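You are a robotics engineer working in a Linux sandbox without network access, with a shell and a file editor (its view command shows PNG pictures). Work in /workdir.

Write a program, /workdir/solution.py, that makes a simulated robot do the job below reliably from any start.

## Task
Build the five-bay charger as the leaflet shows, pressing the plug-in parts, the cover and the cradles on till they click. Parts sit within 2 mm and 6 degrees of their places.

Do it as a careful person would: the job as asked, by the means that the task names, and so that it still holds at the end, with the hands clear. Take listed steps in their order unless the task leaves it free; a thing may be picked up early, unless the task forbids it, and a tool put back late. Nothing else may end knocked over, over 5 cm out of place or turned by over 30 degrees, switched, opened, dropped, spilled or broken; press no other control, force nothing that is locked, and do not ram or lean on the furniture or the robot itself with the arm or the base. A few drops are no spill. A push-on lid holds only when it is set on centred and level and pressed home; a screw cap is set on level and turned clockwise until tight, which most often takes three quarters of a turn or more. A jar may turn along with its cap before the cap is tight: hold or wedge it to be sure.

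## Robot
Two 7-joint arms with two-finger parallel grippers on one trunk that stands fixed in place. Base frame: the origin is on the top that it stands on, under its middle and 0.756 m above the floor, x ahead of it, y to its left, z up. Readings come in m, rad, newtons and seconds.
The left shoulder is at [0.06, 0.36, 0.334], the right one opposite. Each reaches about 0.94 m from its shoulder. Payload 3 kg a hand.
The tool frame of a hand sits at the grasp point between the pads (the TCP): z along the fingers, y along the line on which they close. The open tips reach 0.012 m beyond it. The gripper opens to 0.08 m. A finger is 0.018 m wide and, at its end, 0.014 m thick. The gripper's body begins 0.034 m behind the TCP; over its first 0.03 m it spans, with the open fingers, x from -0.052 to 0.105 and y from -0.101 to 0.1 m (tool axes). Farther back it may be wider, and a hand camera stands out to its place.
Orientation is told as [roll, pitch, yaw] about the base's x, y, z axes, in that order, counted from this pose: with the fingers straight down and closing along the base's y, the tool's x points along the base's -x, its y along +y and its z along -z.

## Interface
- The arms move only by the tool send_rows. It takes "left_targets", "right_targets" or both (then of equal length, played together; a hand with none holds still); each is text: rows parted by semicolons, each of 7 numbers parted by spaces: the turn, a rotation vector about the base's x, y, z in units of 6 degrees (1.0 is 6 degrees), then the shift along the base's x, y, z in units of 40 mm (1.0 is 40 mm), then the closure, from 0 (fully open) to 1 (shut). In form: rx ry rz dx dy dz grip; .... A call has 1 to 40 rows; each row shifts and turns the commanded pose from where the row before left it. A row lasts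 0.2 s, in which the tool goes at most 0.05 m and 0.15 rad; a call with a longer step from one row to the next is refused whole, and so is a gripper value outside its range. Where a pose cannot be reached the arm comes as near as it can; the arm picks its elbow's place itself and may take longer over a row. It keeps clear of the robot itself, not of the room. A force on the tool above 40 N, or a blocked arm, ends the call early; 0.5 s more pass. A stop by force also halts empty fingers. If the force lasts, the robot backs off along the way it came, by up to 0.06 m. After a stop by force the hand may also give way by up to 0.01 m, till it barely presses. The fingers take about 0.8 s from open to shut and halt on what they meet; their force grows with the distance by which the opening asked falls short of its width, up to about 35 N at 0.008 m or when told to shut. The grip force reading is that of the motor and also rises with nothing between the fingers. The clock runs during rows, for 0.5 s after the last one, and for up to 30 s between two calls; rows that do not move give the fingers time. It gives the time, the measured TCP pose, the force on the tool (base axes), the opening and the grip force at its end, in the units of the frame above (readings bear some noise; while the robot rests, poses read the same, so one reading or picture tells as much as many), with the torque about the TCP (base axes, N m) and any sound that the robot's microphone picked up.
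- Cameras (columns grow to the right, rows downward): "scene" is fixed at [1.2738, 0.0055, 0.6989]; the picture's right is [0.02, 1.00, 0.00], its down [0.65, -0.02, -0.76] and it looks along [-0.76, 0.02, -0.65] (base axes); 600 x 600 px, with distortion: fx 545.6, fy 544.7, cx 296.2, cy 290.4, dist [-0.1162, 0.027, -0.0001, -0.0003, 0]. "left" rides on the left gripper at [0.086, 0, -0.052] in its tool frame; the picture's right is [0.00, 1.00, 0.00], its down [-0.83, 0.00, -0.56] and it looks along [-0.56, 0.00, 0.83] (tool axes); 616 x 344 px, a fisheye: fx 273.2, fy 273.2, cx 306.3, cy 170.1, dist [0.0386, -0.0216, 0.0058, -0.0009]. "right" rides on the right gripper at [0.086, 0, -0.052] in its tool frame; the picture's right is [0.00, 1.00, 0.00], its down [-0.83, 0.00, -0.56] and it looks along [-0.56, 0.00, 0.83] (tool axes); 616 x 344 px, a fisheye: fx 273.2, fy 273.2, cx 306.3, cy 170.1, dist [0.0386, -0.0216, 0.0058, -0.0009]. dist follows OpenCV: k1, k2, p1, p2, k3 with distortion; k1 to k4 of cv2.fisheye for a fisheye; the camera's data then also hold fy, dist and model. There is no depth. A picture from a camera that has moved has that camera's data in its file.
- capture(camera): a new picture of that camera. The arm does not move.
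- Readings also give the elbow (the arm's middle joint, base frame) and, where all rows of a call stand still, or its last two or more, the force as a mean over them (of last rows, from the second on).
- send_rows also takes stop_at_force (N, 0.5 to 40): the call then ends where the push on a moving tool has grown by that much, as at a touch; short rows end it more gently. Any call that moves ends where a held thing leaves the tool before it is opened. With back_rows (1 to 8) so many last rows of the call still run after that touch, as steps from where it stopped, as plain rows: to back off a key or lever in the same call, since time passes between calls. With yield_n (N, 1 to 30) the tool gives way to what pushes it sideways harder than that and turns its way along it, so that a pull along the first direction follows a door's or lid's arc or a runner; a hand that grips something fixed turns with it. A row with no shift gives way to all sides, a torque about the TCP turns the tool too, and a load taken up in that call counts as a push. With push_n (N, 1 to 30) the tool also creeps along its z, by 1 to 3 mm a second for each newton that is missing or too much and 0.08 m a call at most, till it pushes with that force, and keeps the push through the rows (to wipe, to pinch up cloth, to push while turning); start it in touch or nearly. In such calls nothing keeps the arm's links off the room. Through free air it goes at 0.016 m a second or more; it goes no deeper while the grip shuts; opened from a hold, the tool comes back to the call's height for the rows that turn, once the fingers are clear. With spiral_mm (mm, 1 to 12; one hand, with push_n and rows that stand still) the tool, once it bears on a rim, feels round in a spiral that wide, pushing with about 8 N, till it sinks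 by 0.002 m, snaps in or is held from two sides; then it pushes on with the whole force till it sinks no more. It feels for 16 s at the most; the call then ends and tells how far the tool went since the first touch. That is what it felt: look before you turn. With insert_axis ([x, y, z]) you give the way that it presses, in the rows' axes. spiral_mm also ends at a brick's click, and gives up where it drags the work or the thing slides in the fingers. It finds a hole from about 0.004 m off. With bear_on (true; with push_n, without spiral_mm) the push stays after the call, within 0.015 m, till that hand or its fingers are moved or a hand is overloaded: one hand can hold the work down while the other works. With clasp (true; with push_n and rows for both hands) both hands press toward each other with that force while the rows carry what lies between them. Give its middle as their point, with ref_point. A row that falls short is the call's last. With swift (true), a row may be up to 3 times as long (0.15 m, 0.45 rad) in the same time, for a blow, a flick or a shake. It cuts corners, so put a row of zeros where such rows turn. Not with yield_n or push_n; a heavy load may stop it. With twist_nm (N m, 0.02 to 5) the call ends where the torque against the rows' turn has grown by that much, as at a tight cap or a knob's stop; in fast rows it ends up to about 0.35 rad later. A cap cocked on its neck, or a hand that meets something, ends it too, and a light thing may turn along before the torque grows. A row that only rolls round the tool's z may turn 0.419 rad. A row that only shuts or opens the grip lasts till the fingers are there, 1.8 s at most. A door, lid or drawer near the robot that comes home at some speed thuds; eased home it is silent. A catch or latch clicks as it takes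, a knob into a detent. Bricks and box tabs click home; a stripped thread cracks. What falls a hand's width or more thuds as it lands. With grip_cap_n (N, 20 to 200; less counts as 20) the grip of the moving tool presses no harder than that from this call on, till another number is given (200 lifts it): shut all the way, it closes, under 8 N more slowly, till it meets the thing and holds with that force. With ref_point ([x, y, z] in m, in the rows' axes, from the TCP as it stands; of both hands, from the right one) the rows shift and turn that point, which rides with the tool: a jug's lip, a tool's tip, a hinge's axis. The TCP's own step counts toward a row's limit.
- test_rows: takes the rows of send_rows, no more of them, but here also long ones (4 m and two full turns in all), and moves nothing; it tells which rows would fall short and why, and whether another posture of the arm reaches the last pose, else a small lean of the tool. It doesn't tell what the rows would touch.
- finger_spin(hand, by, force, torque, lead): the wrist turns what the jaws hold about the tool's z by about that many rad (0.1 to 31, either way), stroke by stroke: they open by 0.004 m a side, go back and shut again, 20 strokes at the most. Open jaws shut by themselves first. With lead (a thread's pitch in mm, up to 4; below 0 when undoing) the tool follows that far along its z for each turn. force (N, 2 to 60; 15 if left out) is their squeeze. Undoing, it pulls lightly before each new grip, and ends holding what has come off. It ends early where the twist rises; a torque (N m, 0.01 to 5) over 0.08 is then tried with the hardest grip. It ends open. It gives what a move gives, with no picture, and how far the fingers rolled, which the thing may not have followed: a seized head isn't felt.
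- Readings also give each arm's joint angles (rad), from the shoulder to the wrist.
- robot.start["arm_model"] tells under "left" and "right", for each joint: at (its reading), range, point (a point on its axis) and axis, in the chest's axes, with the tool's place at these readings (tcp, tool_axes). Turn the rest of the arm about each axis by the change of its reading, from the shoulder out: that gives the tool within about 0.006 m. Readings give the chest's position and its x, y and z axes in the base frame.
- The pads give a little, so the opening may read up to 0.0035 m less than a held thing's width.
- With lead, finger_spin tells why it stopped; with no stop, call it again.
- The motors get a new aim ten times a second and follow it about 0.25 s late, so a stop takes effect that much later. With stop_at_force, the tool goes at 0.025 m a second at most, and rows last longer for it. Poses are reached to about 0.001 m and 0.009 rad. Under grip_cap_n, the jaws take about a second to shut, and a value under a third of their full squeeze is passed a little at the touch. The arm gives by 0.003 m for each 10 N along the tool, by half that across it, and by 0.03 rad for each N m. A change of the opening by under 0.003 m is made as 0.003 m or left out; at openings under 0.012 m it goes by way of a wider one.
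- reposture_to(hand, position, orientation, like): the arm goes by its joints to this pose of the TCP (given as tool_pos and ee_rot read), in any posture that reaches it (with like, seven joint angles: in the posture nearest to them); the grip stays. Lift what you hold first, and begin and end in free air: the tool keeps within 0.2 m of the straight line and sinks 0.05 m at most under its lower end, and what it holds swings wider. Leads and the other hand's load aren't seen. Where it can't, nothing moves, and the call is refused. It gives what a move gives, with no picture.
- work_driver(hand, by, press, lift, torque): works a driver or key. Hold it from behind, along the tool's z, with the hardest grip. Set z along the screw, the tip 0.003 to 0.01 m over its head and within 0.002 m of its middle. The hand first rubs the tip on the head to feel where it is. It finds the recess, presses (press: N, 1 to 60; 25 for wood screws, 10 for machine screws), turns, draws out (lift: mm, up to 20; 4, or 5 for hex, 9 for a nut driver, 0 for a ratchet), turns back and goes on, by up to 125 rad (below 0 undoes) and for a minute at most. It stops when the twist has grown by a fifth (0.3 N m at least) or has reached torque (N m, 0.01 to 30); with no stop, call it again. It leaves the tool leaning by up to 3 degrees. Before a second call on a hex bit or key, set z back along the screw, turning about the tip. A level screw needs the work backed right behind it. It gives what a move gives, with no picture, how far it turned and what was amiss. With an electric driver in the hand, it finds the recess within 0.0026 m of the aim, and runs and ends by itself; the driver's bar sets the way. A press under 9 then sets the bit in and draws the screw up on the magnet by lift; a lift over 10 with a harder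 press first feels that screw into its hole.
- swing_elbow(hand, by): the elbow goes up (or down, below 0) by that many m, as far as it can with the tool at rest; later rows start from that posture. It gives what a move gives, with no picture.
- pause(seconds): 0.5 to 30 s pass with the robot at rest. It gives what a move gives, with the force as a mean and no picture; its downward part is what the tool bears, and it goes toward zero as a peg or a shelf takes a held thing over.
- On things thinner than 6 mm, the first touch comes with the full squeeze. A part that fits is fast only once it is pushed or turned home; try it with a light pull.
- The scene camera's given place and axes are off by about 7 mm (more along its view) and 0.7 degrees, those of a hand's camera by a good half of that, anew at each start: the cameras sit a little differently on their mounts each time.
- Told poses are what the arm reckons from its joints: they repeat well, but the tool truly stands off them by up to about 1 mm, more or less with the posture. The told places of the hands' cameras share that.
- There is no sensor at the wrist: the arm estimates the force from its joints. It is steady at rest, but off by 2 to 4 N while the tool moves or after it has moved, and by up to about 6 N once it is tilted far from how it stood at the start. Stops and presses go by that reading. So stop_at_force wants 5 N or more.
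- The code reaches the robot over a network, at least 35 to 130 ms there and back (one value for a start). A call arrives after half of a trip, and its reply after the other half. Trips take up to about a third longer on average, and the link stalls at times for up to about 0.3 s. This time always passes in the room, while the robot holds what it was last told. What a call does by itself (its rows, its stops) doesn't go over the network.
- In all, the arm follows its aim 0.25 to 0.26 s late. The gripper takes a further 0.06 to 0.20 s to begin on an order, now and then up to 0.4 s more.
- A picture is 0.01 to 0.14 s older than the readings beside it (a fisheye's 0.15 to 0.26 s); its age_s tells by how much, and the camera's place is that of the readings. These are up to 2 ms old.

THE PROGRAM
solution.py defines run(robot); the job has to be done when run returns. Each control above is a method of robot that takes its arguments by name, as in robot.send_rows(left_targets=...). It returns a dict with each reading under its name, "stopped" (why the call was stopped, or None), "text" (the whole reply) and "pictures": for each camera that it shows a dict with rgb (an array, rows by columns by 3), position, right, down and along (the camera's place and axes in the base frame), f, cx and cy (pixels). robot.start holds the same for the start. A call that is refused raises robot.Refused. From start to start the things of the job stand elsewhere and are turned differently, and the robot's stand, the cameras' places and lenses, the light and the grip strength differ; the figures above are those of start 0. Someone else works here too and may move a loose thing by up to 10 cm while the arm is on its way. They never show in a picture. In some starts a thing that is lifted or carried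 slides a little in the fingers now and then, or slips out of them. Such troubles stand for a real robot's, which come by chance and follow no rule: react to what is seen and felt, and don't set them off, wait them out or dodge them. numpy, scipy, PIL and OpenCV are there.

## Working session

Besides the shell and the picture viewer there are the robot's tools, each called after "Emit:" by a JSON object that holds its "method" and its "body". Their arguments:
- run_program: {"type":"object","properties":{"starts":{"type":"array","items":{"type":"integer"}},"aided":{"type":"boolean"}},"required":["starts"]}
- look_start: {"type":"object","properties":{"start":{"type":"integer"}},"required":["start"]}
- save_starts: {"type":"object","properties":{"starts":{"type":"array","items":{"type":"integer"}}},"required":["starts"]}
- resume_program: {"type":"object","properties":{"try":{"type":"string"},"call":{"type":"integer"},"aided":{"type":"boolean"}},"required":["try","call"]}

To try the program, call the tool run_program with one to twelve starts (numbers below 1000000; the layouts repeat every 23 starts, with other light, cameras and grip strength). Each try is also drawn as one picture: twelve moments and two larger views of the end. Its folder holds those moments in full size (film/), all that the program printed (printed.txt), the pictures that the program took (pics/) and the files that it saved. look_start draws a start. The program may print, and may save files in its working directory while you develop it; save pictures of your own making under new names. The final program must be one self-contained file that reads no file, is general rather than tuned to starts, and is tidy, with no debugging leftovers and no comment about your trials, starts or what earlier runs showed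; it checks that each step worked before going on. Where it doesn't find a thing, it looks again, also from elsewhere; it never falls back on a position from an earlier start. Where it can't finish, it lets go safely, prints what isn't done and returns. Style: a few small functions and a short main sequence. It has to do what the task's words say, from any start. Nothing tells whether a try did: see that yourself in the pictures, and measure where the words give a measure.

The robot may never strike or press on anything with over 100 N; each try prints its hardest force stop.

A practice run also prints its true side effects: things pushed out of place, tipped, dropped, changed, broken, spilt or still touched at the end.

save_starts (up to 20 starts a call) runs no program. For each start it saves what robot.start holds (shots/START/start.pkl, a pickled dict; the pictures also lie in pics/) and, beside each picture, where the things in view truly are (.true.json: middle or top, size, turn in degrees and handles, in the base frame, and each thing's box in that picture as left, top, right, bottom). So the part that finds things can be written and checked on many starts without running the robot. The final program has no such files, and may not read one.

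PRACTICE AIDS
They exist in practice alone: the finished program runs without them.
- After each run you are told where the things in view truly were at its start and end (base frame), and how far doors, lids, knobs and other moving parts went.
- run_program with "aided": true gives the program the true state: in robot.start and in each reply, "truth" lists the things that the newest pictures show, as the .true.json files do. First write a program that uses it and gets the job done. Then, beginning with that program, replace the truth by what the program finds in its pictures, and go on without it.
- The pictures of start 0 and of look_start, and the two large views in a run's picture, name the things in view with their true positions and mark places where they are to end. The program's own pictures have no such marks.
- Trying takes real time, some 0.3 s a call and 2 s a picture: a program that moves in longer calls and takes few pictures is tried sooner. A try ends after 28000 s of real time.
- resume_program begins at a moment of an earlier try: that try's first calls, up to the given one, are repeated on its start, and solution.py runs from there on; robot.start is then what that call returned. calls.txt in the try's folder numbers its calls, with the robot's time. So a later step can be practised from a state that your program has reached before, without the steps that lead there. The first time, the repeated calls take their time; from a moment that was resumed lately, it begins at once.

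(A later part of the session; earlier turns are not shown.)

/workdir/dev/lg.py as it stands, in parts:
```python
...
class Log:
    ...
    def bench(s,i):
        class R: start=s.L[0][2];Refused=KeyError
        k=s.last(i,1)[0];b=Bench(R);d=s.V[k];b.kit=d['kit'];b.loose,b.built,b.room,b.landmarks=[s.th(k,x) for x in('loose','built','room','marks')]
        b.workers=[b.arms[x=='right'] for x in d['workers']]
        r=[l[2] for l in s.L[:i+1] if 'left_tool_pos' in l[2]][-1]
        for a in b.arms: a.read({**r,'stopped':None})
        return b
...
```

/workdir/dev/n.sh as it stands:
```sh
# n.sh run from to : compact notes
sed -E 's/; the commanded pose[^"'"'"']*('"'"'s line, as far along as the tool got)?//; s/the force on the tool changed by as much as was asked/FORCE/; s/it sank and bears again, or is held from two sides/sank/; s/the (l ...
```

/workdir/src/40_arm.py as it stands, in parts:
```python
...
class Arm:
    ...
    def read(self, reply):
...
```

```bash
cd /workdir; cat src/60_bench.py src/70_planning.py
```

```text
# ---------------------------------------------------------------- moving and looking about the bench

DOWN = pose(turn=Y * np.pi)
AREA = np.array([(-470, 440), (-170, 325)])  # the tray and the table round it


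class Bench:
    """The arms and what they know of their surroundings, all kept in the kit's frame."""

    def __init__(self, robot):
        self.robot, self.arms = robot, [Arm(robot, "left"), Arm(robot, "right")]
        self.kit, self.landmarks = np.eye(4), [Thing(shape, np.eye(4)) for shape in LANDMARKS]
        self.workers, self.room, self.loose, self.built = [], [], [], []

    def things(self, but=None):
        return [thing for thing in self.landmarks + self.built + self.loose if thing is not but]

    def host(self, part):
        return next(thing for thing in self.things() if thing.shape is part.host)

    def free_seats(self, part):
        return [seat for seat in part.seats
                if not any(thing.shape is part and norm((thing.pose - seat)[:, 3]) < 20 for thing in self.built)]

    def missing(self, part):
        return len(self.free_seats(part)) - sum(thing.shape is part for thing in self.loose)

    def tool(self, arm):
        return inv(self.kit) @ arm.tool

    def clearance(self, arm, joints, riders, things):
        """For each posture, the least gap between the things and the arm or what rides on its tool."""
        things, body = things + self.room, apply(inv(self.kit), arm.body(joints))
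        return np.minimum(room_for(riders, inv(self.kit) @ arm.tools(joints), things, 15),
                          (gaps(body, things, 90) - BALLS[:, 4]).min(1))

    def postures(self, arm, tools):
        """Postures for tool poses, with the elbow swung aside where it would come near the room, and their strains."""
        joints, strains, left = np.zeros((len(tools), 7)), np.full(len(tools), np.inf), np.arange(len(tools))
        for swivel in (0, -0.5, 0.5):
            if len(left):
                trial, strain = arm.solve(self.kit @ tools[left], swivel=swivel)
                room = self.clearance(arm, trial, WRIST, [])
                strain += np.where(room > 4, 0.08 * (15 - room) ** 2, np.inf)
                better = (strain < strains[left]) | (swivel == 0)
                joints[left[better]], strains[left[better]], left = trial[better], strain[better], left[room < 13]
        return joints, strains

    def route(self, arm, joints):
        """Postures that lead to the given one, lifted or swerving as far as it takes to keep clear of everything."""
        ends, riders = np.array([arm.joints, joints]), WRIST + fingers(arm.opening) + arm.load
        things = self.things() + [thing for other in self.arms if other is not arm
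                                  for thing in placed(self.tool(other), WRIST + fingers(other.opening))]
        margin, options = self.clearance(arm, ends, riders, things).min() - 1, []
        lifted = [[arm.solve(raised(arm.tools(end[None])[0], lift)[None], end)[0][0] for end in ends]
                  for lift in (40, 90, 160, 260)]
        detours = [np.mean(lifted[2], 0) + np.eye(7)[0] * swerve for swerve in (0.25, -0.25)] + [arm.parked]
        for way in [[]] + lifted + [[lifted[2][0], detour, lifted[2][1]] for detour in detours]:
            path = np.concatenate([np.linspace(a, b, int(abs(b - a) @ (30, 30, 20, 20, 10, 10, 8)) + 2)
                                   for a, b in zip([arm.joints] + way, way + [joints])])
            room = self.clearance(arm, path, riders, things)
            if room.min() > max(margin, 1):
                return way + [joints]
            if room.min() > min(margin, 1):
                options.append((((15 - room) ** 3).sum(), way))
        if not options:
            raise Trouble(f"there is no clear way for the {arm.side} arm")
        return min(options, key=lambda option: option[0])[1] + [joints]

    def travel(self, arm, joints):
        """Take an arm to a posture, with the other one parked."""
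        if abs(arm.joints - joints).max() < 0.1 and joints is arm.parked:
            return
        for other in self.arms:
            if other is not arm and joints is not arm.parked:
                self.travel(other, other.parked)
        for posture in self.route(arm, joints):
            arm.swing(posture)

    def approach(self, arm, tool, above):
        """Take the tool to a pose above another, in a posture from which it can go on down."""
        self.travel(arm, arm.solve((self.kit @ above)[None], self.postures(arm, tool[None])[0][0])[0][0])

    def snap(self, arm):
        """A picture from an arm's camera, placed where the arm reckons it to be."""
        picture = self.robot.capture(camera=arm.side)["pictures"][arm.side]
        return View(picture, self.tool(arm) @ arm.mount, placed(inv(arm.mount), fingers(arm.opening, FINGER) + WRIST[:1]))

    def vantage(self, target, height, arms):
        """An arm, and three postures from which its camera sees the target from about that high."""
        spots = np.array([(-0.6, -0.5, 1), (-0.25, 0, 1), (-0.6, 0.5, 1)])
        choices = list(itertools.product(np.arange(12) * 30 * DEG, (0, 0.4, 0.8), (0, 25, 60)))
        tools = np.array([pose(target, Z * heading) @ DOWN @ pose(turn=Y * tilt) @ pose(-MOUNT[:3, 3] - spot * (height + more))
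                          for heading, tilt, more in choices for spot in spots])
        options = []
        for arm in arms:
            joints, strain = arm.solve(self.kit @ tools)
            for (_, tilt, more), trio, strains in zip(choices, joints.reshape(-1, 3, 7), strain.reshape(-1, 3)):
                effort = abs(np.diff(np.r_[[arm.joints], trio], axis=0)).max(1).sum()
                options.append((strains.max() + tilt + more / 30 + 0.3 * effort + 3 * self.arms.index(arm), arm, trio))
        for cost, arm, trio in sorted(options, key=lambda option: option[0]):
            if cost < np.inf and self.clearance(arm, trio, WRIST + fingers(80), self.things()).min() > 14:
                return arm, trio
        raise Trouble("no camera can be brought to look there")

    def look(self, arm):
        """A picture placed by the landmarks in it, which also tells where the kit stands now."""
        view = self.snap(arm)
        anchor(view, self.landmarks, spread(0.12, 0.5), self.things() + placed(self.tool(arm), arm.load))
        here = pose(view.eye)
        self.kit = levelled(arm.tool @ arm.mount @ inv(view.pose) @ here) @ inv(here)
        return view

    def views(self, target, height):
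        arm, trio = self.vantage(np.array(target, float), height, self.workers)
        views = []
        for joints in trio:
            self.travel(arm, joints)
            arm.grip(80)
            views.append(self.look(arm))
        return views


def find_bench(bench):
    """Park the arms, and find the kit and what stands about it."""
    for arm in bench.arms:
        arm.move(raised(arm.tool, 420 - arm.tool[2, 3]), 40)
        arm.swing(arm.parked)
    for camera in ("scene", "right", "left", "scene"):
        picture = bench.robot.capture(camera=camera)["pictures"][camera]
        score, kit = find_kit(View(picture, told_pose(picture)))
        view = View(picture, inv(kit) @ told_pose(picture))
        sure, leaflet = find_leaflet(view)
        if min(score, sure) > 0.45:
            bench.kit = levelled(kit)
            bench.room = [leaflet, Thing(TABLE, np.eye(4)), Thing(OUT_OF_BOUNDS, np.eye(4)), Thing(POLE, inv(bench.kit))]
            return
    raise Trouble("the kit is nowhere to be seen")


def calibrate(bench):
    """Measure the camera's mount on each arm that reaches the base, the nearer arm first."""
    bench.workers = []
    for arm in sorted(bench.arms, key=lambda arm: norm(arm.pivots[0] - bench.kit[:3, 3])):
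        try:
            views, tools = [], []
            for target, height in (((0, 40, 0), 230), ((0, -10, 0), 130)):
                for joints in bench.vantage(np.array(target), height, [arm])[1]:
                    bench.travel(arm, joints)
                    arm.grip(80)
                    views.append(bench.snap(arm))
                    tools.append(arm.tool)
        except Trouble:
            continue
        mount, kit, misfit = find_mount(views, tools, bench.kit)
        note("cal", arm.side, misfit, offset(MOUNT, mount), offset(bench.kit, kit))
        if misfit < 2:
            arm.mount, bench.kit = mount, bench.kit if bench.workers else kit
            bench.workers.append(arm)
    if not bench.workers:
        raise Trouble("neither hand's camera finds the base")


def survey(bench, height, mirages=()):
    """Find the parts that are not built in yet, passing over the mirages; first the kit, unless it is where it was."""
    if not bench.workers or agreement(bench.landmarks[1], bench.views((150, 0, 0), 200), bench.things()) < 0.3:
        find_bench(bench)
        calibrate(bench)
    views = []
    for spot in ((0, 40, 0), (-240, 130, 0), (-240, -30, 0), (240, -30, 0), (240, 130, 0)):
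        with contextlib.suppress(Trouble):
            views += bench.views(spot, height)
    bench.loose = []
    for part in (BOARD, COVER, CRADLE, INLET, BLOCK, BAR, MODULE):
        known = bench.things() + bench.room[:1] + [thing for thing in mirages if thing.shape is part.solid]
        bench.loose += find_parts(part, bench.missing(part), AREA, views, known, 0.33)
    note("survey", *[(t.shape.name, t.middle.round(), round(t.merit, 2)) for t in bench.loose])


def inspect(bench, part, spot, span, height):
    """Look about a spot, and replace what is known of such parts there by what is seen. Returns those."""
    views = bench.views(spot, height)
    guesses = [thing for thing in bench.loose if thing.shape is part and abs(thing.middle - spot)[:2].max() <= span]
    bench.loose = [thing for thing in bench.loose if thing not in guesses]
    area = np.clip(spot[:2, None] + (-span, span), AREA[:, :1], AREA[:, 1:])
    found = find_parts(part, max(bench.missing(part), 1), area, views, bench.things() + bench.room[:1], 0.4, guesses)
    bench.loose += found
    note("inspect", part.name, spot, span, *[(t.middle.round(1), round(t.merit, 2)) for t in found])
    return found


# ---------------------------------------------------------------- planning grasps

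SHIFTS = np.array([(x, 0, z) for x in (-12, -9, -6.5, -4.5, -3, -1.5, 0, 1.5, 3, 4.5, 6.5, 9, 12) for z in range(-16, -1)])
TAKING, LEAVING = 8, 4  # how much wider than a part the fingers stand
Move = collections.namedtuple("Move", "arm shove grasp width spare goal")


@functools.cache
def grasps_of(part):
    """Tool poses on a part, by turn and shift, the width gripped for each turn, and how poor each hold is."""
    pad = np.array([(x, 0, z) for x in np.arange(-7.75, 8, 0.5) for z in np.arange(-5.25, 12, 0.5)])
    grasps, widths, touch, costs = [], [], [], []
    for (limits,), axes in part.handles:
        for axis, angle, flip in itertools.product(axes, range(0, 360, 10), (0, np.pi)):
            turn = pose(np.mean(limits, 1), np.c_[np.cross(axis, np.roll(axis, 1)), axis, np.roll(axis, 1)]) \
                @ pose(turn=Y * angle * DEG) @ pose(turn=Z * flip)
            grasps.append(turn @ [pose(shift) for shift in SHIFTS])
            widths.append(np.ptp(limits, axis=1) @ axis)
            touch.append((distance(np.array([limits]), apply(turn, pad + SHIFTS[:, None])) < 0).mean(1))
            clear = room_for(fingers(widths[-1] + 6), grasps[-1], [Thing(part, np.eye(4))], 2) > 1.4
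            costs.append(np.where(clear, 0.04 * abs(SHIFTS[:, 0]), np.inf))
    return np.array(grasps), np.array(widths), 2 * np.sqrt(np.max(touch) / np.maximum(touch, 1e-9)) + costs


def cramp(part, frame, things, spare, shunned=()):
    """For each grasp of a part in this pose, the cost of its tilt and of its nearness to things."""
    grasps, widths, poor = grasps_of(part)
    costs, tools = np.full(poor.shape, np.inf, np.float32), frame @ grasps
    for width in set(widths[widths + spare <= 80]):
        chosen = (widths[:, None] == width) & (tools[..., 2, 2] < -0.55) & (poor < 1.5 * poor.min(1, keepdims=True) + 6)
        swept = [finger for wider in (*np.arange(-2, spare, 28), spare) for finger in fingers(width + wider)]
        room = np.min([room_for(swept, tools[chosen], things, 2.5), room_for(WRIST, tools[chosen], things, 5.5) - 3,
                       room_for(WRIST, tools[chosen], shunned, 10.5) - 8], 0)
        costs[chosen] = np.where(room > 0.5, 0.6 * (2.5 - room) ** 2 + 2 * (1 + tools[chosen, 2, 2]), np.inf)
    return costs


def effort(bench, tools, wanted):
    """For each arm and wanted tool pose, the strain on the arm; infinite if out of reach or near the room's things."""
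    costs = np.full((len(bench.workers), *wanted.shape), np.inf, np.float32)
    for n, arm in enumerate(bench.workers):
        costs[n, wanted] = bench.postures(arm, tools[wanted])[1] + n
    return costs


def free_spots(bench, thing):
    """A few places on the tray, well apart, with room to set the thing down."""
    cells = grid(np.arange(-300, 301, 20), np.arange(-40, 181, 20)).reshape(-1, 3)
    room = gaps(cells + 4 * Z, [other for other in bench.things(thing) if other.shape is not TRAY], 70)
    score = room - 0.1 * abs(norm(apply(bench.kit, cells) - bench.workers[0].pivots[0], axis=1) - 600)
    spots = []
    while len(spots) < 3 and room[score.argmax()] > thing.shape.radius + 15:
        spots.append(cells[score.argmax()])
        score[norm(cells - spots[-1], axis=1) < 130] -= 100
    return spots


def others_loose(bench, thing):
    return [Thing(other.shape.solid, other.pose) for other in bench.loose if other is not thing]


def stations(bench, thing, seats):
    """The seats, the free nests and the poses to rest a thing in on the tray, and the toll of each hold at each."""
    part, loose, spots = thing.shape, others_loose(bench, thing), free_spots(bench, thing)
    frames = seats + [pose((x, y, 8)) @ twin for x, y in NESTS for twin in part.twins
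                      if part.host is BOARD and gaps(np.array([(x, y, 10)]), loose, 15)[0] > 14]
    cramps = [cramp(part, frame, bench.things(thing) + bench.room, LEAVING if n < len(seats) else TAKING, loose)
              for n, frame in enumerate(frames)]
    on_tray = slice(len(frames), None)
    for up in part.rests if spots else ():
        rests = [lying(part, up, heading * DEG) for heading in range(0, 360, 30)]
        rests = [pose(spot - Z * apply(rest, part.hull)[:, 2].min()) @ rest for spot in spots for rest in rests]
        frames += rests
        cramps += [cramp(part, rests[0], [Thing(TRAY, np.eye(4))], TAKING)] * len(rests)
    frames, cramps = np.array(frames), np.array(cramps)
    tools, wanted = frames[:, None] @ grasps_of(part)[0][:, len(SHIFTS) // 2], cramps.min(2) < np.inf
    things, free = loose + [other for other in bench.things(thing) if other.shape is not TRAY], wanted[on_tray]
    free[free] = room_for(WRIST + fingers(40), tools[on_tray][free], things, 9) > 8
    return frames, cramps[:, None] + effort(bench, tools, wanted).swapaxes(0, 1)[..., None]


def ways_on(part, tolls, seat_count):
    """The cost of finishing from each station and hold, with the part landed there a step askew either way or true."""
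    turns = np.arange(tolls.shape[2]).reshape(-1, 36, 2)
    landings = np.array([tolls[:, :, np.roll(turns, step, 1).ravel()] + abs(step) for step in (-1, 0, 1)])
    landings[::2, :seat_count] = np.inf
    landing, to_go = landings.min(0), np.float32([0] * seat_count + [np.inf] * (len(tolls) - seat_count))
    for _ in range(5):
        onward = landing + to_go[:, None, None, None]
        to_go = np.minimum(to_go, (tolls + np.float32(onward.min(0) + grasps_of(part)[2] + 2)).min((1, 2, 3)))
    landings += to_go[:, None, None, None]
    return landings


def shoves(thing):
    """The thing's pose, then those that closing jaws can twist or slide it into; each with the jaws' spare width."""
    part, middle = thing.shape, thing.pose @ pose(thing.shape.middle)
    steps = [np.r_[Z * twist / part.radius, 0, 0, 0] for twist in (0, 4, -4, 8, -8, 12, -12)]
    steps += [np.r_[0, 0, 0, axis * slide] for axis in thing.pose[:3, :3].T if abs(axis[2]) < 0.05 for slide in (25, -25)]
    for step in steps:
        start = nudged(middle, step) @ pose(-part.middle)
        sizes = abs(apply(inv(start) @ thing.pose, part.hull) - part.middle).max(0)
        yield start, round(TAKING + 2 * (sizes - part.high + part.middle).max())


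def plan(bench, thing, seats, setbacks):
    """The first move of the easiest way into one of the seats, setting the part down to grip it anew where need be.

    A part may be set down one step askew, from where it settles flat. One that the jaws have shoved is
    only put down on the side that it lay on. After setbacks, chance helps to choose among similar ways.
    """
    part, (grasps, widths, poor) = thing.shape, grasps_of(thing.shape)
    frames, tolls = stations(bench, thing, seats)
    chance, vary, options = np.random.default_rng(setbacks), min(0.7 * setbacks, 3), []
    onward = ways_on(part, tolls + vary * chance.random((*tolls.shape[:3], 1), np.float32), len(seats))
    for start, spare in shoves(thing):
        aside = norm(np.cross(part.middle - apply(inv(start), thing.middle), grasps[:, :1, :3, 1]), axis=2) > 1
        totals = onward.min((0, 1)) + poor + min(spare - TAKING, 6) + np.where(aside, np.inf, 0) \
            + cramp(part, start, bench.things(thing) + bench.room, spare, others_loose(bench, thing))
        totals += effort(bench, start @ grasps, totals.min(0) < np.inf) + 2 * vary * chance.random((*totals.shape[:2], 1))
        hold = np.unravel_index(totals.argmin(), totals.shape)
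        options.append((totals[hold], start, spare, *hold, *divmod(onward[(..., *hold)].argmin(), len(frames))))
        if options[0][0] < 20:
            break
        onward[:, :len(seats)] = onward[:, frames[:, 2, :3] @ thing.pose[2, :3] < 0.9] = np.inf
    cost, start, spare, arm, turn, shift, step, station = min(options, key=lambda option: option[0])
    if cost == np.inf:
        raise Trouble(f"there is no way to grip the {part.name}")
    goal = frames[station]
    if step != 1:
        foot = pose((*apply(goal, part.middle)[:2], apply(goal, part.hull)[:, 2].min() + 3))
        axis = (goal @ grasps[turn - turn % 2, shift])[:3, 1]
        goal = raised(foot @ pose(turn=axis * (1 - step) * 10 * DEG) @ inv(foot) @ goal, 1)
    note("plan", cost + 2, bench.workers[arm].side, widths[turn], SHIFTS[shift], "twist", spare - TAKING, "tilt", [round(np.arccos(-(f @ grasps[turn, shift])[2, 2] * 0.99999) / DEG) for f in (thing.pose, frames[station], goal)], goal[:3, 3], goal[2, :3])
    return Move(bench.workers[arm], inv(thing.pose) @ start, grasps[turn, shift], widths[turn], spare, goal)
```

```bash
cd /workdir; cat src/80_skills.py; cat dev/x1.py dev/rec.py dev/build.sh
```

```text
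# ---------------------------------------------------------------- handling a part

def hover(tool, height):
    """The tool drawn up in the plane of its pads."""
    return pose(unit(Z - tool[:3, 1] * tool[2, 1]) * height) @ tool


def locate(bench, part, near, setbacks):
    """A loose part of this kind, measured from close by: the nearest to a spot, or after setbacks another."""
    mirages = []
    for search in range(4):
        if bench.missing(part) > 0 and search < 2:
            with contextlib.suppress(Trouble):
                inspect(bench, part, near, 130, 200)
        if bench.missing(part) > 0 or search > 1 or (search, setbacks % 4) == (0, 3):
            survey(bench, 210 - 20 * search, mirages)
        known = sorted((thing for thing in bench.loose if thing.shape is part), key=lambda thing: norm(thing.middle - near))
        if known:
            guess = known[(search == 0) * (setbacks // 2) % len(known)]
            near = guess.middle
            with contextlib.suppress(Trouble):
                for thing in inspect(bench, part, near, 16, part.overlook + 8 * (setbacks % 3)):
                    return thing
            mirages.append(Thing(part.solid, guess.pose))
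    raise Trouble(f"no loose {part.name} is to be seen")


def take_hold(bench, thing, move):
    """Close the fingers on a thing. Returns its pose in the tool's frame."""
    part, arm, others, tool = thing.shape, move.arm, bench.things(thing), thing.pose @ move.shove @ move.grasp
    arm.width = move.width
    arm.grip(move.width + move.spare)
    bench.approach(arm, tool, hover(tool, 25))
    view = bench.look(arm)
    seen, _ = fit([(view, thing)], thing.pose, spread(0.5, 0.5), others)
    note("last look", o6(thing.pose, seen), merit(Thing(part, seen), [view], others), thing.merit, len(view.edges(thing, others)))
    if len(view.edges(thing, others)) > 20 and merit(Thing(part, seen), [view], others) < 0.25:
        raise Trouble(f"the {part.name} no longer lies where it was")
    if not arm.move(bench.kit @ seen @ move.shove @ move.grasp, 4, stop_at_force=8):
        raise Trouble(f"the fingers met something beside the {part.name}")
    arm.grip(0)
    miss = offset(inv(move.grasp), inv(bench.tool(arm)) @ seen @ move.shove)
    note("gripped", arm.width, arm.opening, miss[3:], arm.force)
    if not -4 < arm.opening - move.width < min(1 + move.spare - TAKING, 8):
        raise Trouble(f"the fingers missed the {part.name}")
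    return nudged(inv(move.grasp), miss * (0, 1, 0, 1, 0, 1))


def pick(bench, thing, move):
    move.arm.load, move.arm.source = [Thing(thing.shape, take_hold(bench, thing, move))], thing.pose @ move.shove
    bench.loose.remove(thing)
    move.arm.move(raised(move.arm.tool, 30), 6)


def release(bench, arm):
    """Let go and lift the hand clear."""
    bench.loose += placed(bench.tool(arm), arm.load)
    arm.load = []
    arm.grip(max(arm.width, arm.opening) + LEAVING)
    arm.move(hover(arm.tool, 35), 7)


def check_load(bench, arm, view):
    """Measure anew where the part sits in the fingers."""
    tool = view.pose @ inv(arm.mount)
    thing, = placed(tool, arm.load)
    sight = unit(thing.middle - view.eye)
    axes = np.c_[np.cross(tool[:3, 1], sight), tool[:3, 1], sight]
    thing.pose, _ = fit([(view, thing)], thing.pose, spread((0.2, 0.1, 0.2), (1, 0.3, 0.1), axes), bench.things())
    note("load", o6(arm.load[0].pose, inv(tool) @ thing.pose), merit(thing, [view], bench.things()), arm.opening, truth_gap(bench, thing))
    arm.load = placed(inv(tool), [thing])


def on_host(bench, host, view, held=()):
    """Place a view by what a part goes into alone, since that has some play."""
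    anchor(view, [host], spread((0.12, 0.12, 0.5), (1, 1, 0.3)), bench.things() + list(held))
    return view


def line_up(bench, arm, goal, host, slacks):
    """Bring the part just over its goal, looking till it is within the next slack. Returns the tool's pose at the goal."""
    part, home = arm.load[0].shape, goal @ inv(arm.load[0].pose)
    bench.approach(arm, home, raised(home, part.depth + 15))
    for slack in slacks:
        view = on_host(bench, host, bench.look(arm), placed(bench.tool(arm), arm.load))
        check_load(bench, arm, view)
        miss = offset(view.pose @ inv(arm.mount) @ arm.load[0].pose, raised(goal, part.depth + 3))
        home = arm.tool @ arm.mount @ inv(view.pose) @ goal @ inv(arm.load[0].pose)
        note("line", miss * np.r_[[1 / DEG] * 3, 1, 1, 1], agreement(host, [view], bench.things() + placed(bench.tool(arm), arm.load)))
        if max(norm(miss[3:5]), abs(miss[2]) * part.radius, abs(miss[5]) / 3) < slack:
            break
        arm.move(raised(home, part.depth + 3), 4, stop_at_force=8)
    return home


def set_down(bench, arm, rest):
    home = line_up(bench, arm, rest, bench.landmarks[1], (1, 1))
    arm.move(raised(arm.tool, (home - arm.tool)[2, 3] + 0.5), 1, stop_at_force=7)
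    note("set", o6(home, arm.tool), arm.force)
    release(bench, arm)


def press(arm):
    """Press down till it clicks. The arm's give steers it sideways, so it aims against that, to keep the push straight."""
    way = 0.25 * unit((arm.pivots[0] - arm.tool[:3, 3]) * (1, 1, 0)) - Z
    for options in ({}, {}, {"spiral_mm": 1.5}, {}):
        force = arm.push(30, way, **options)
        note("push", o6(_HOME[0], arm.tool), force, arm.clicked, way)
        if arm.clicked:
            break
        way += np.clip(0.02 * force, -0.15, 0.15) * (1, 1, 0)


def insert(bench, arm, seat):
    """Lower the part into its seat, feeling round for the way in if it catches, press it home and let go."""
    part = arm.load[0].shape
    home, arm.clicked = line_up(bench, arm, seat, bench.host(part), (0.5, 0.5, 0.6, 0.8, 1, 1.2)), False
    arm.move(raised(arm.tool, (home - arm.tool)[2, 3] - 1), 0.8, stop_at_force=10)
    note("down", o6(home, arm.tool), arm.force, _HOME.insert(0, home) or "")
    if (arm.tool - home)[2, 3] > 0.6 * part.depth:
        arm.push(12, spiral_mm=3)
        note("spiral", o6(home, arm.tool), arm.force)
    if (arm.tool - home)[2, 3] > part.depth - 1 and not arm.clicked:
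        raise Trouble(f"the {part.name} does not go into its seat")
    if part.snaps:
        press(arm)
    else:
        arm.push(10)
        note("push", o6(home, arm.tool), arm.force)
    if arm.clicked:
        arm.load = []
        bench.built.append(Thing(part, seat))
    release(bench, arm)


def sits_right(bench, thing, seat):
    """Measure a part at its seat from close by. Returns whether it is well within what is allowed."""
    part, others, thing.pose = thing.shape, bench.things(thing), seat
    views = [on_host(bench, bench.host(part), view) for view in bench.views(thing.middle, part.overlook)]
    seen = surest(way(part, seat, views, others, True) for way in (refine, settle))
    thing.pose, miss = seen.pose, offset(seat @ pose(part.middle), seen.pose @ pose(part.middle))
    note("SEATED", part.name, miss * np.r_[[1 / DEG] * 3, 1, 1, 1], seen.merit)
    return seen.merit > 0.35 and norm(miss[:3]) < 4 * DEG and norm(miss[3:]) < 1.8 and abs(miss[1]) * part.radius < 2


def true_up(bench, thing):
    """Check a part that has clicked in. If it leans, grip it where it is and press it straight."""
    seat = thing.pose
    for attempt in range(3):
        try:
            if sits_right(bench, thing, seat):
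                return
            move = plan(bench, thing, [seat], attempt)
            held = take_hold(bench, thing, move)
            upright = pose(thing.pose[:3, 3] * Z + seat[:3, 3] * (1, 1, 0), seat[:3, :3])
            move.arm.move(bench.kit @ upright @ inv(held), 1, stop_at_force=15)
            press(move.arm)
            release(bench, move.arm)
        except Trouble as trouble:
            recover(bench, trouble)
        finally:
            thing.pose = seat
    print(f"A {thing.shape.name} has clicked in, but may not sit straight.")


def recover(bench, trouble):
    """Put back what is held, and lift the hands clear."""
    note("TROUBLE", trouble)
    print(f"Setback: {trouble}.")
    for arm in bench.workers:
        with contextlib.suppress(Trouble):
            if arm.load:
                arm.move(raised(arm.tool, 20), 5)
                set_down(bench, arm, arm.source)
        with contextlib.suppress(Trouble):
            if arm.load:
                arm.move(raised(arm.tool, -bench.tool(arm)[2, 3]), 1, stop_at_force=6)
        with contextlib.suppress(Trouble):
            if bench.tool(arm)[2, 3] < 70:
                release(bench, arm)


def build_in(bench, part):
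    """Bring one more part of this kind into a seat."""
    seats = [seat @ twin for seat in bench.free_seats(part) for twin in part.twins]
    near, count, setbacks, moves = np.zeros(3), len(bench.built), 0, 0
    while len(bench.built) == count:
        if setbacks > 8 or moves > 16:
            raise Trouble(f"a {part.name} could not be built in")
        try:
            thing = locate(bench, part, near, setbacks)
            near = thing.middle
            move = plan(bench, thing, seats, setbacks + moves // 4)
            pick(bench, thing, move)
            near, moves = move.goal[:3, 3], moves + 1
            if not any(np.allclose(move.goal, seat) for seat in seats):
                set_down(bench, move.arm, move.goal)
                setbacks = 0
                continue
            insert(bench, move.arm, move.goal)
            if not move.arm.clicked:
                if part.snaps or not sits_right(bench, bench.loose[-1], move.goal):
                    raise Trouble(f"the {part.name} is not home")
                bench.built.append(Thing(bench.loose.pop().shape, move.goal))
        except Trouble as trouble:
            setbacks += 1
            recover(bench, trouble)
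    if part.snaps:
        true_up(bench, bench.built[-1])


def run(robot):
    bench, steps = Bench(robot), (INLET, BAR, BOARD, MODULE, BLOCK, COVER, CRADLE)
    try:
        survey(bench, 230)
        for part in steps:
            while bench.free_seats(part):
                build_in(bench, part)
        print("The charger is built.")
    except Trouble as trouble:
        left = [f"{len(bench.free_seats(part))} {part.name}" for part in steps if bench.free_seats(part)]
        print(f"Stopped, as {trouble}. Not built in: {', '.join(left)}.")
    for arm in bench.workers:
        with contextlib.suppress(Trouble):
            bench.travel(arm, arm.parked)

np.set_printoptions(suppress=True,linewidth=250,precision=2)
import pickle,time
_NOTES=open('notes.txt','w');_LOG=[]
def note(*a): print('[%d]'%(len(_LOG)-1),*[np.round(x,2) if isinstance(x,(float,np.ndarray)) else x for x in a],file=_NOTES,flush=True)
def o6(a,b):
    e=offset(a,b);e[:3]/=DEG;return e
def kit_truth(T):
    b=[t for t in T if 'board' in t['name']][0];return pose(np.array(b['centre'])*1000,Z*b['yaw']*DEG)@pose((0,-93,-12.3))
def extra(r): return [l for l in r['text'].split('\n') if not l.startswith(('left_','right_','chest','clock','left joints','right joints','hardest press','stops so far'))]
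def truth_gap(bench,thing):
    T=[t for t in _LOG[-1][2].get('truth',[]) if thing.shape.name.split()[-1] in t['name']]
    if not T: return ''
    d,t=min([(apply(inv(bench.kit),np.array(t['centre'])*1000)-thing.middle,t) for t in T],key=lambda o:norm(o[0]))
    dt=t['tilt']-np.arccos(np.clip(thing.pose[2,2],-1,1))/DEG
    return ('!!T' if norm(d)>2 or abs(dt)>3 else 'T')+str(d.round(1))+' %.0f'%dt
_HOME=[np.eye(4)]

class _Rec:
    def __init__(s,r): s._r=r; s.start=r.start; s.Refused=r.Refused; _LOG.append(('start',{},r.start))
    def __getattr__(s,n):
        f=getattr(s._r,n)
        def g(**k):
            try: o=f(**k)
            except s.Refused as e: note('REFUSED',n,str(e)); _LOG.append((n,k,{'refused':str(e)})); raise
            _LOG.append((n,k,{**o,'pictures':{c:{**p,'rgb':cv2.imencode('.png',p['rgb'])[1]} for c,p in o.get('pictures',{}).items()}}))
            if n!='capture' and extra(o): note('TEXT',extra(o))
            return o
        return g
_VIEWS={}
_snap=Bench.snap
def _snap2(b,arm):
    v=_snap(b,arm);f=lambda L:[(t.shape.name,t.pose) for t in L]
    _VIEWS[len(_LOG)-1]=dict(pose=v.pose,side=arm.side,mount=arm.mount,opening=arm.opening,kit=b.kit,tool=arm.tool,load=f(arm.load),loose=f(b.loose),built=f(b.built),room=f(b.room),marks=f(b.landmarks),workers=[a.side for a in b.workers]);return v
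Bench.snap=_snap2
_run=run
def run(robot):
    r=_Rec(robot);t=time.time()
    try: _run(r)
    finally: note('time',time.time()-t,time.process_time());pickle.dump((_LOG,_VIEWS),open('log.pkl','wb'))
#!/bin/bash
# build.sh [extra files]: solution.py = src + extras
cd /workdir; cat src/*.py "$@" > solution.py; python3 -m py_compile solution.py && wc -l solution.py
```

```bash
cd /workdir; bash dev/n.sh 016_start3 690 800 200 | head -70; cat dev/lg.py; ls runs/016_start3 | head -20
```

```text
[695] inspect cradle [-315.97 -65.9 14.38] 16 ([-315.9, -65.6, 14.4], .79
[695] plan 6.52 left 48.0 [0 0 -8.] twist 0 tilt [0, 0, 0] [-92 0 36.] [0 0 1.]
[696] REFUSED reposture_to it found no way there; nothing moved
[698] REFUSED reposture_to it found no way there; nothing moved
[700] REFUSED reposture_to it found no way there; nothing moved
[702] TEXT ["left hand out of reach, approached as far as the arm can: row 2 (row 2: the arm would meet the robot's body; short by .003 m and .052 rad"]
[703] last look [.06 .02 .04 .17 -.3 -.37] .72 .79 141
[704] TEXT ["left hand out of reach, approached as far as the arm can: row 1 (row 1: the arm would meet the robot's body; short by .004 m and .035 rad"]
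[705] gripped 48.0 .0 [9.25 -5.38 23.07] [-.3 1.3 .3]
[705] TROUBLE the fingers missed the cradle
[714] inspect cradle [-315.93 -65.64 14.42] 16 ([-316 , -65.8, 14.4], .8
[714] plan 7.17 left 48.0 [0 0 -8.] twist 0 tilt [0, 0, 0] [-92 0 36.] [0 0 1.]
[715] REFUSED reposture_to it found no way there; nothing moved
[717] REFUSED reposture_to it found no way there; nothing moved
[719] REFUSED reposture_to it found no way there; nothing moved
[721] TEXT ["left hand out of reach, approached as far as the arm can: row 2 (row 2: the arm would meet the robot's body; short by .003 m and .052 rad"]
[722] last look [-.12 .04 .11 .27 .04 -.47] .71 .8 141
[723] TEXT ["left hand out of reach, approached as far as the arm can: row 1 (row 1: the arm would meet the robot's body; short by .004 m and .017 rad"]
[724] gripped 48.0 .0 [10.28 -5.14 25.72] [1.2 .3 1.3]
[724] TROUBLE the fingers missed the cradle
[733] inspect cradle [-314.01 108.21 14.39] 16 ([-313.9, 108 , 14.2], .72
[733] plan 7.85 right 48.0 [0 0 -11.] twist 0 tilt [20, 20, 20] [0 0 36.] [0 0 1.]
[739] last look [-.06 -.2 -.13 0 .58 .05] .78 .72 124
[741] gripped 48.0 47.6 [-.07 .67 .05] [.4 -.9 .]
[746] load [0 .06 -.02 .11 -.14 .16] .61 47.6 T[-1.5 -1 -.4] -0
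[746] line [.05 -.11 -.15 -.66 -.46 -11.49] .64
[748] load [-.01 -.01 .02 -.11 .06 -.14] .75 47.6 T[-1.1 -1.1 -.] -0
[748] line [.07 -.16 -.3 .04 .23 .06] .58
[749] TEXT ["stop 11: FORCE"]
[749] down [.07 -.12 .22 -.04 .08 4.55] [-1.6 -.8 -.4] 
[750] TEXT ['went: [.001, .0009, -.0027]', 'stop 12: sank']
[751] spiral [-.21 .52 .3 .96 .88 1.75] [-1.1 .5 -.2]
[752] TEXT ['heard: snap']
[753] push [-.04 -.15 .12 .66 .68 .45] [-3.6 -2.1 31.9] True [-.22 -.12 -1.]
[762] SEATED cradle [-.33 -.69 .11 .24 -.26 .48] .71
[768] inspect cradle [-316.04 -65.79 14.37] 16 ([-316 , -65.4, 14.1], .8
[768] plan 6.52 left 48.0 [0 0 -8.] twist 0 tilt [0, 0, 0] [-92 0 36.] [0 0 1.]
[769] REFUSED reposture_to it found no way there; nothing moved
[771] REFUSED reposture_to it found no way there; nothing moved
[773] REFUSED reposture_to it found no way there; nothing moved
[775] TEXT ["left hand out of reach, approached as far as the arm can: row 2 (row 2: the arm would meet the robot's body; short by .004 m and .052 rad"]
[776] last look [-.05 -.02 .03 .21 -.18 -.23] .72 .8 141
[777] TEXT ["left hand out of reach, approached as far as the arm can: row 1 (row 1: the arm would meet the robot's body; short by .003 m and .017 rad"]
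[778] gripped 48.0 .0 [9.48 -4.91 22.11] [1.4 0 1.]
[778] TROUBLE the fingers missed the cradle
[787] inspect cradle [-315.99 -65.44 14.13] 16 ([-316.8, -67.7, 14.2], .8
[787] plan 7.38 left 48.0 [0 0 -11.] twist 0 tilt [20, 20, 20] [-92 0 36.] [0 0 1.]
[788] REFUSED reposture_to it found no way there; nothing moved
[790] REFUSED reposture_to it found no way there; nothing moved
[792] REFUSED reposture_to it found no way there; nothing moved
[794] REFUSED reposture_to it found no way there; nothing moved
[796] REFUSED reposture_to it found no way there; nothing moved
[798] TEXT ["left hand out of reach, approached as far as the arm can: row 3 (row 3: the arm would meet the robot's body; short by .001 m and .087 rad"]
[799] last look [-.03 -.12 -.14 -.35 .12 -.24] .71 .8 124
[800] TEXT ["left hand out of reach, approached as far as the arm can: row 1 (row 1: the arm would meet the robot's body; short by .003 m and .017 rad"]
exec(open('/workdir/dev/dv.py').read())
I=np.eye(4);SH={x.name:x for x in (*LANDMARKS,*NAMES.values(),LEAFLET,TABLE,OUT_OF_BOUNDS,POLE)}
class Log:
    def __init__(s,run): s.dir=glob.glob(f'/workdir/runs/{run}'+('' if '_' in run else '*'))[0];s.L,s.V=pickle.load(open(s.dir+'/log.pkl','rb'))
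    def pic(s,i): p=list(s.L[i][2]['pictures'].values())[0];return {**p,'rgb':cv2.imdecode(p['rgb'],1)}
    def th(s,i,*ks): return [Thing(SH[n],f) for k in ks for n,f in s.V[i][k]]
    def things(s,i): return s.th(i,'marks','built','loose')
    def held(s,i,v): return placed(v.pose@inv(s.V[i]['mount']),s.th(i,'load'))
    def view(s,i,anch=True):
        d=s.V[i];v=View(s.pic(i),d['pose'],gripper(inv(d['mount']),d['opening']))
        if anch: T=s.things(i);anchor(v,T[:3],spread(.12,.5),T+s.held(i,v))
        return v
    def last(s,i,n=3): return [k for k in s.V if k<=i][-n:]
    def views(s,i,n=3): return [s.view(k) for k in s.last(i,n)]
    def truth(s,i,name=''):
        K=s.V[s.last(i,1)[0]]['kit']
        return [(t['name'].split()[-1],apply(inv(K),np.array(t['centre'])*1000).round(1),round(t['yaw']-np.arctan2(K[1,0],K[0,0])/DEG),t['tilt']) for t in s.L[i][2].get('truth',[]) if name in t['name']]
    def bench(s,i):
        class R: start=s.L[0][2];Refused=KeyError
        k=s.last(i,1)[0];b=Bench(R);d=s.V[k];b.kit=d['kit'];b.loose,b.built,b.room,b.landmarks=[s.th(k,x) for x in('loose','built','room','marks')]
        b.workers=[b.arms[x=='right'] for x in d['workers']]
        r=[l[2] for l in s.L[:i+1] if 'left_tool_pos' in l[2]][-1]
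        for a in b.arms: a.read({**r,'stopped':None})
        return b
def sheet(ims,n=3,f='v/a.png'):
    ims=list(ims);ims+=[ims[0]*0]*(-len(ims)%n);cv2.imwrite('/workdir/'+f,np.vstack([np.hstack(ims[i:i+n]) for i in range(0,len(ims),n)]))
calls.txt
film
film.png
log.pkl
notes.txt
pics
printed.txt
solution.py
```

```bash
cd /workdir; bash dev/n.sh 016_start17 520 535 330; bash dev/n.sh 016_start9 398 406 330;  bash dev/n.sh 016_start9 478 490 330
```

```text
[523] last look [.03 -.07 .01 .1 .01 -.02] .61 .73 92
[525] gripped 14.0 12.7 [-.64 -.14 -.71] [-2.4 .9 .1]
[528] TEXT ['the left forearm leant on something, up to 32 N', 'stopped (left hand: the arm was blocked (forearm on something outside']
[528] TROUBLE stopped (left hand: the arm was blocked (forearm on something outside
[529] TEXT ['the left forearm leant on something, up to 21 N']
[531] load [.01 -0 -.01 .25 .07 .34] .44 12.7 T[.2 .3 .4] -0
[531] line [.26 -.18 -.16 .12 -.05 -11.6] .85
[533] load [.03 -0 -.03 -.01 .13 -.02] .49 12.7 T[.6 .1 -.7] 0
[533] line [-.19 -0 -.03 .16 .37 -.41] .84
[534] set [.18 .05 .15 .03 -.15 .03] [-2.9 1.6 1.3]
[398] inspect block [257.96 -86.82 -2.01] 16 ([257.8, -86.5, -1.8], .75
[398] plan 17.59 left 12.0 [9 0 -16.] twist 0 tilt [50, 40, 30] [179.48 45 8.95] [.17 0 .98]
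[401] last look [.2 .02 -.1 .28 .17 -.] .75 .75 80
[402] TEXT ['the left forearm leant on something, up to 7 N']
[403] TEXT ['the left forearm leant on something, up to 7 N']
[403] gripped 12.0 11.0 [-.35 .15 .73] [-1.7 .7 5.8]
[480] last look [-.12 -.19 -.06 .02 -.19 .08] .57 .73 126
[482] gripped 14.0 12.9 [-.47 -.13 .01] [0 .7 .6]
[485] TEXT ['the left forearm leant on something, up to 34 N', 'stopped (left hand: the arm was blocked (forearm on something outside']
[485] TROUBLE stopped (left hand: the arm was blocked (forearm on something outside
[486] TEXT ['the left forearm leant on something, up to 14 N']
[488] load [.01 0 -0 .03 .03 .05] .51 12.9 T[.8 .6 -.2] 0
[488] line [.15 .26 -.17 .52 .88 -11.94] .82
[490] load [-.01 0 -.01 .16 -.05 .21] .6 12.9 T[.7 0 -.] 1
[490] line [-.32 -.15 -.14 .54 .53 .14] .69
```

```bash
cd /workdir; cat > dev/q1.py <<'E'
exec(open('/workdir/dev/lg.py').read())
np.set_printoptions(suppress=True,precision=2,linewidth=200)
L=Log('016_start3')
for i in range(695,706):
    n,k,r=L.L[i]
    print(i,n,{a:np.round(b,3).tolist() if not isinstance(b,str) else b[:40] for a,b in k.items()}, r.get('left_tool_pos'), r.get('left_joint angles'), r.get('right_joint angles'), r.get('left_elbow'))
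print(L.L[702][2]['text'])
b=L.bench(695); print(b.kit)
E
python3 dev/q1.py
```

```text
695 capture {'camera': 'left'} None None None None
696 send_rows {'left_targets': '0.00000 0.00000 0.00000 0.00000 0.00000 '} [0.2727, -0.3113, 0.0599] [1.051, 0.883, 0.173, 1.473, 0.342, 0.883, 1.192] [0.34, -0.298, 0.007, 1.499, 0.002, 1.939, 0.002] [0.1949, 0.096, 0.4719]
697 reposture_to {'hand': 'left', 'position': [0.218, -0.268, 0.045], 'orientation': [0.0, -0.001, -0.838], 'like': [0.849, 0.811, 0.508, 1.778, -0.577, 0.705, 0.839]} None None None None
698 reposture_to {'hand': 'left', 'position': [0.253, -0.28, 0.042], 'orientation': [-0.03, 0.19, -0.267], 'like': [0.95, 0.847, 0.341, 1.625, -0.118, 0.794, 1.015]} [0.2529, -0.2794, 0.0419] [0.956, 0.845, 0.333, 1.627, -0.11, 0.794, 1.007] [0.34, -0.298, 0.007, 1.499, 0.002, 1.939, 0.002] [0.2039, 0.109, 0.486]
699 reposture_to {'hand': 'left', 'position': [0.218, -0.268, 0.045], 'orientation': [0.0, -0.001, -0.838], 'like': [0.849, 0.811, 0.508, 1.778, -0.577, 0.705, 0.839]} None None None None
700 reposture_to {'hand': 'left', 'position': [0.238, -0.272, 0.041], 'orientation': [-0.022, 0.093, -0.548], 'like': [0.903, 0.828, 0.421, 1.702, -0.344, 0.749, 0.923]} [0.2383, -0.2716, 0.0412] [0.904, 0.827, 0.419, 1.702, -0.342, 0.752, 0.918] [0.34, -0.298, 0.007, 1.499, 0.002, 1.939, 0.002] [0.209, 0.1161, 0.4929]
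701 reposture_to {'hand': 'left', 'position': [0.218, -0.268, 0.045], 'orientation': [0.0, -0.001, -0.838], 'like': [0.849, 0.811, 0.508, 1.778, -0.577, 0.705, 0.839]} None None None None
702 send_rows {'left_targets': '-0.11129 -0.20463 -0.68319 -0.12591 0.02'} [0.2306, -0.2703, 0.0427] [0.915, 0.808, 0.417, 1.735, -0.387, 0.721, 0.874] [0.34, -0.298, 0.007, 1.499, 0.002, 1.939, 0.002] [0.2049, 0.117, 0.4981]
703 capture {'camera': 'left'} None None None None
704 send_rows {'left_targets': '-0.03553 -0.07368 -0.25919 -0.04460 0.00', 'stop_at_force': 8} [0.2307, -0.2702, 0.0424] [0.915, 0.808, 0.417, 1.735, -0.387, 0.723, 0.874] [0.34, -0.298, 0.007, 1.499, 0.002, 1.939, 0.002] [0.2049, 0.117, 0.4981]
705 send_rows {'left_targets': '0.00000 0.00000 0.00000 0.00000 0.00000 '} [0.2308, -0.2702, 0.0424] [0.915, 0.808, 0.417, 1.735, -0.387, 0.723, 0.874] [0.34, -0.298, 0.007, 1.499, 0.002, 1.939, 0.002] [0.2049, 0.117, 0.4981]
clock: 1200.9
left_tool_pos: [0.2306, -0.2703, 0.0427]
left_ee_rot: [-0.017, 0.057, -0.646]
left_ft_force: [-0.1, 1.3, 0.3]
left_wrist_torque: [0.16, -0.02, -0.09]
left_opening: 0.056
left_grasp_force: 0.0
left_joint angles: [0.915, 0.808, 0.417, 1.735, -0.387, 0.721, 0.874]
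left_elbow: [0.2049, 0.117, 0.4981]
left hand out of reach, approached as far as the arm can: row 2 (row 2: the arm would meet the robot's body; short by 0.003 m and 0.052 rad)
right_tool_pos: [0.4381, -0.222, 0.6693]
right_ee_rot: [-0.002, -0.002, 0.347]
right_ft_force: [0.2, 0.5, 0.1]
right_wrist_torque: [-0.08, 0.16, -0.15]
right_opening: 0.042
right_grasp_force: 0.1
right_joint angles: [0.34, -0.298, 0.007, 1.499, 0.002, 1.939, 0.002]
right_elbow: [0.047, -0.364, 0.66]
left joints allow a turn about the tool's z of: [0.0, -0.524]
chest position: [-0.0001, 0.0, 0.3339]
chest axes: [[1.0, 0.0, 0.0], [0.0, 1.0, 0.0], [0.0, 0.0, 1.0]]
stops so far: 1, the hardest at 51 N
[[   0.97   -0.26    0.    506.51]
 [   0.26    0.97    0.   -123.67]
 [   0.      0.      1.     -0.41]
 [   0.      0.      0.      1.  ]]
```

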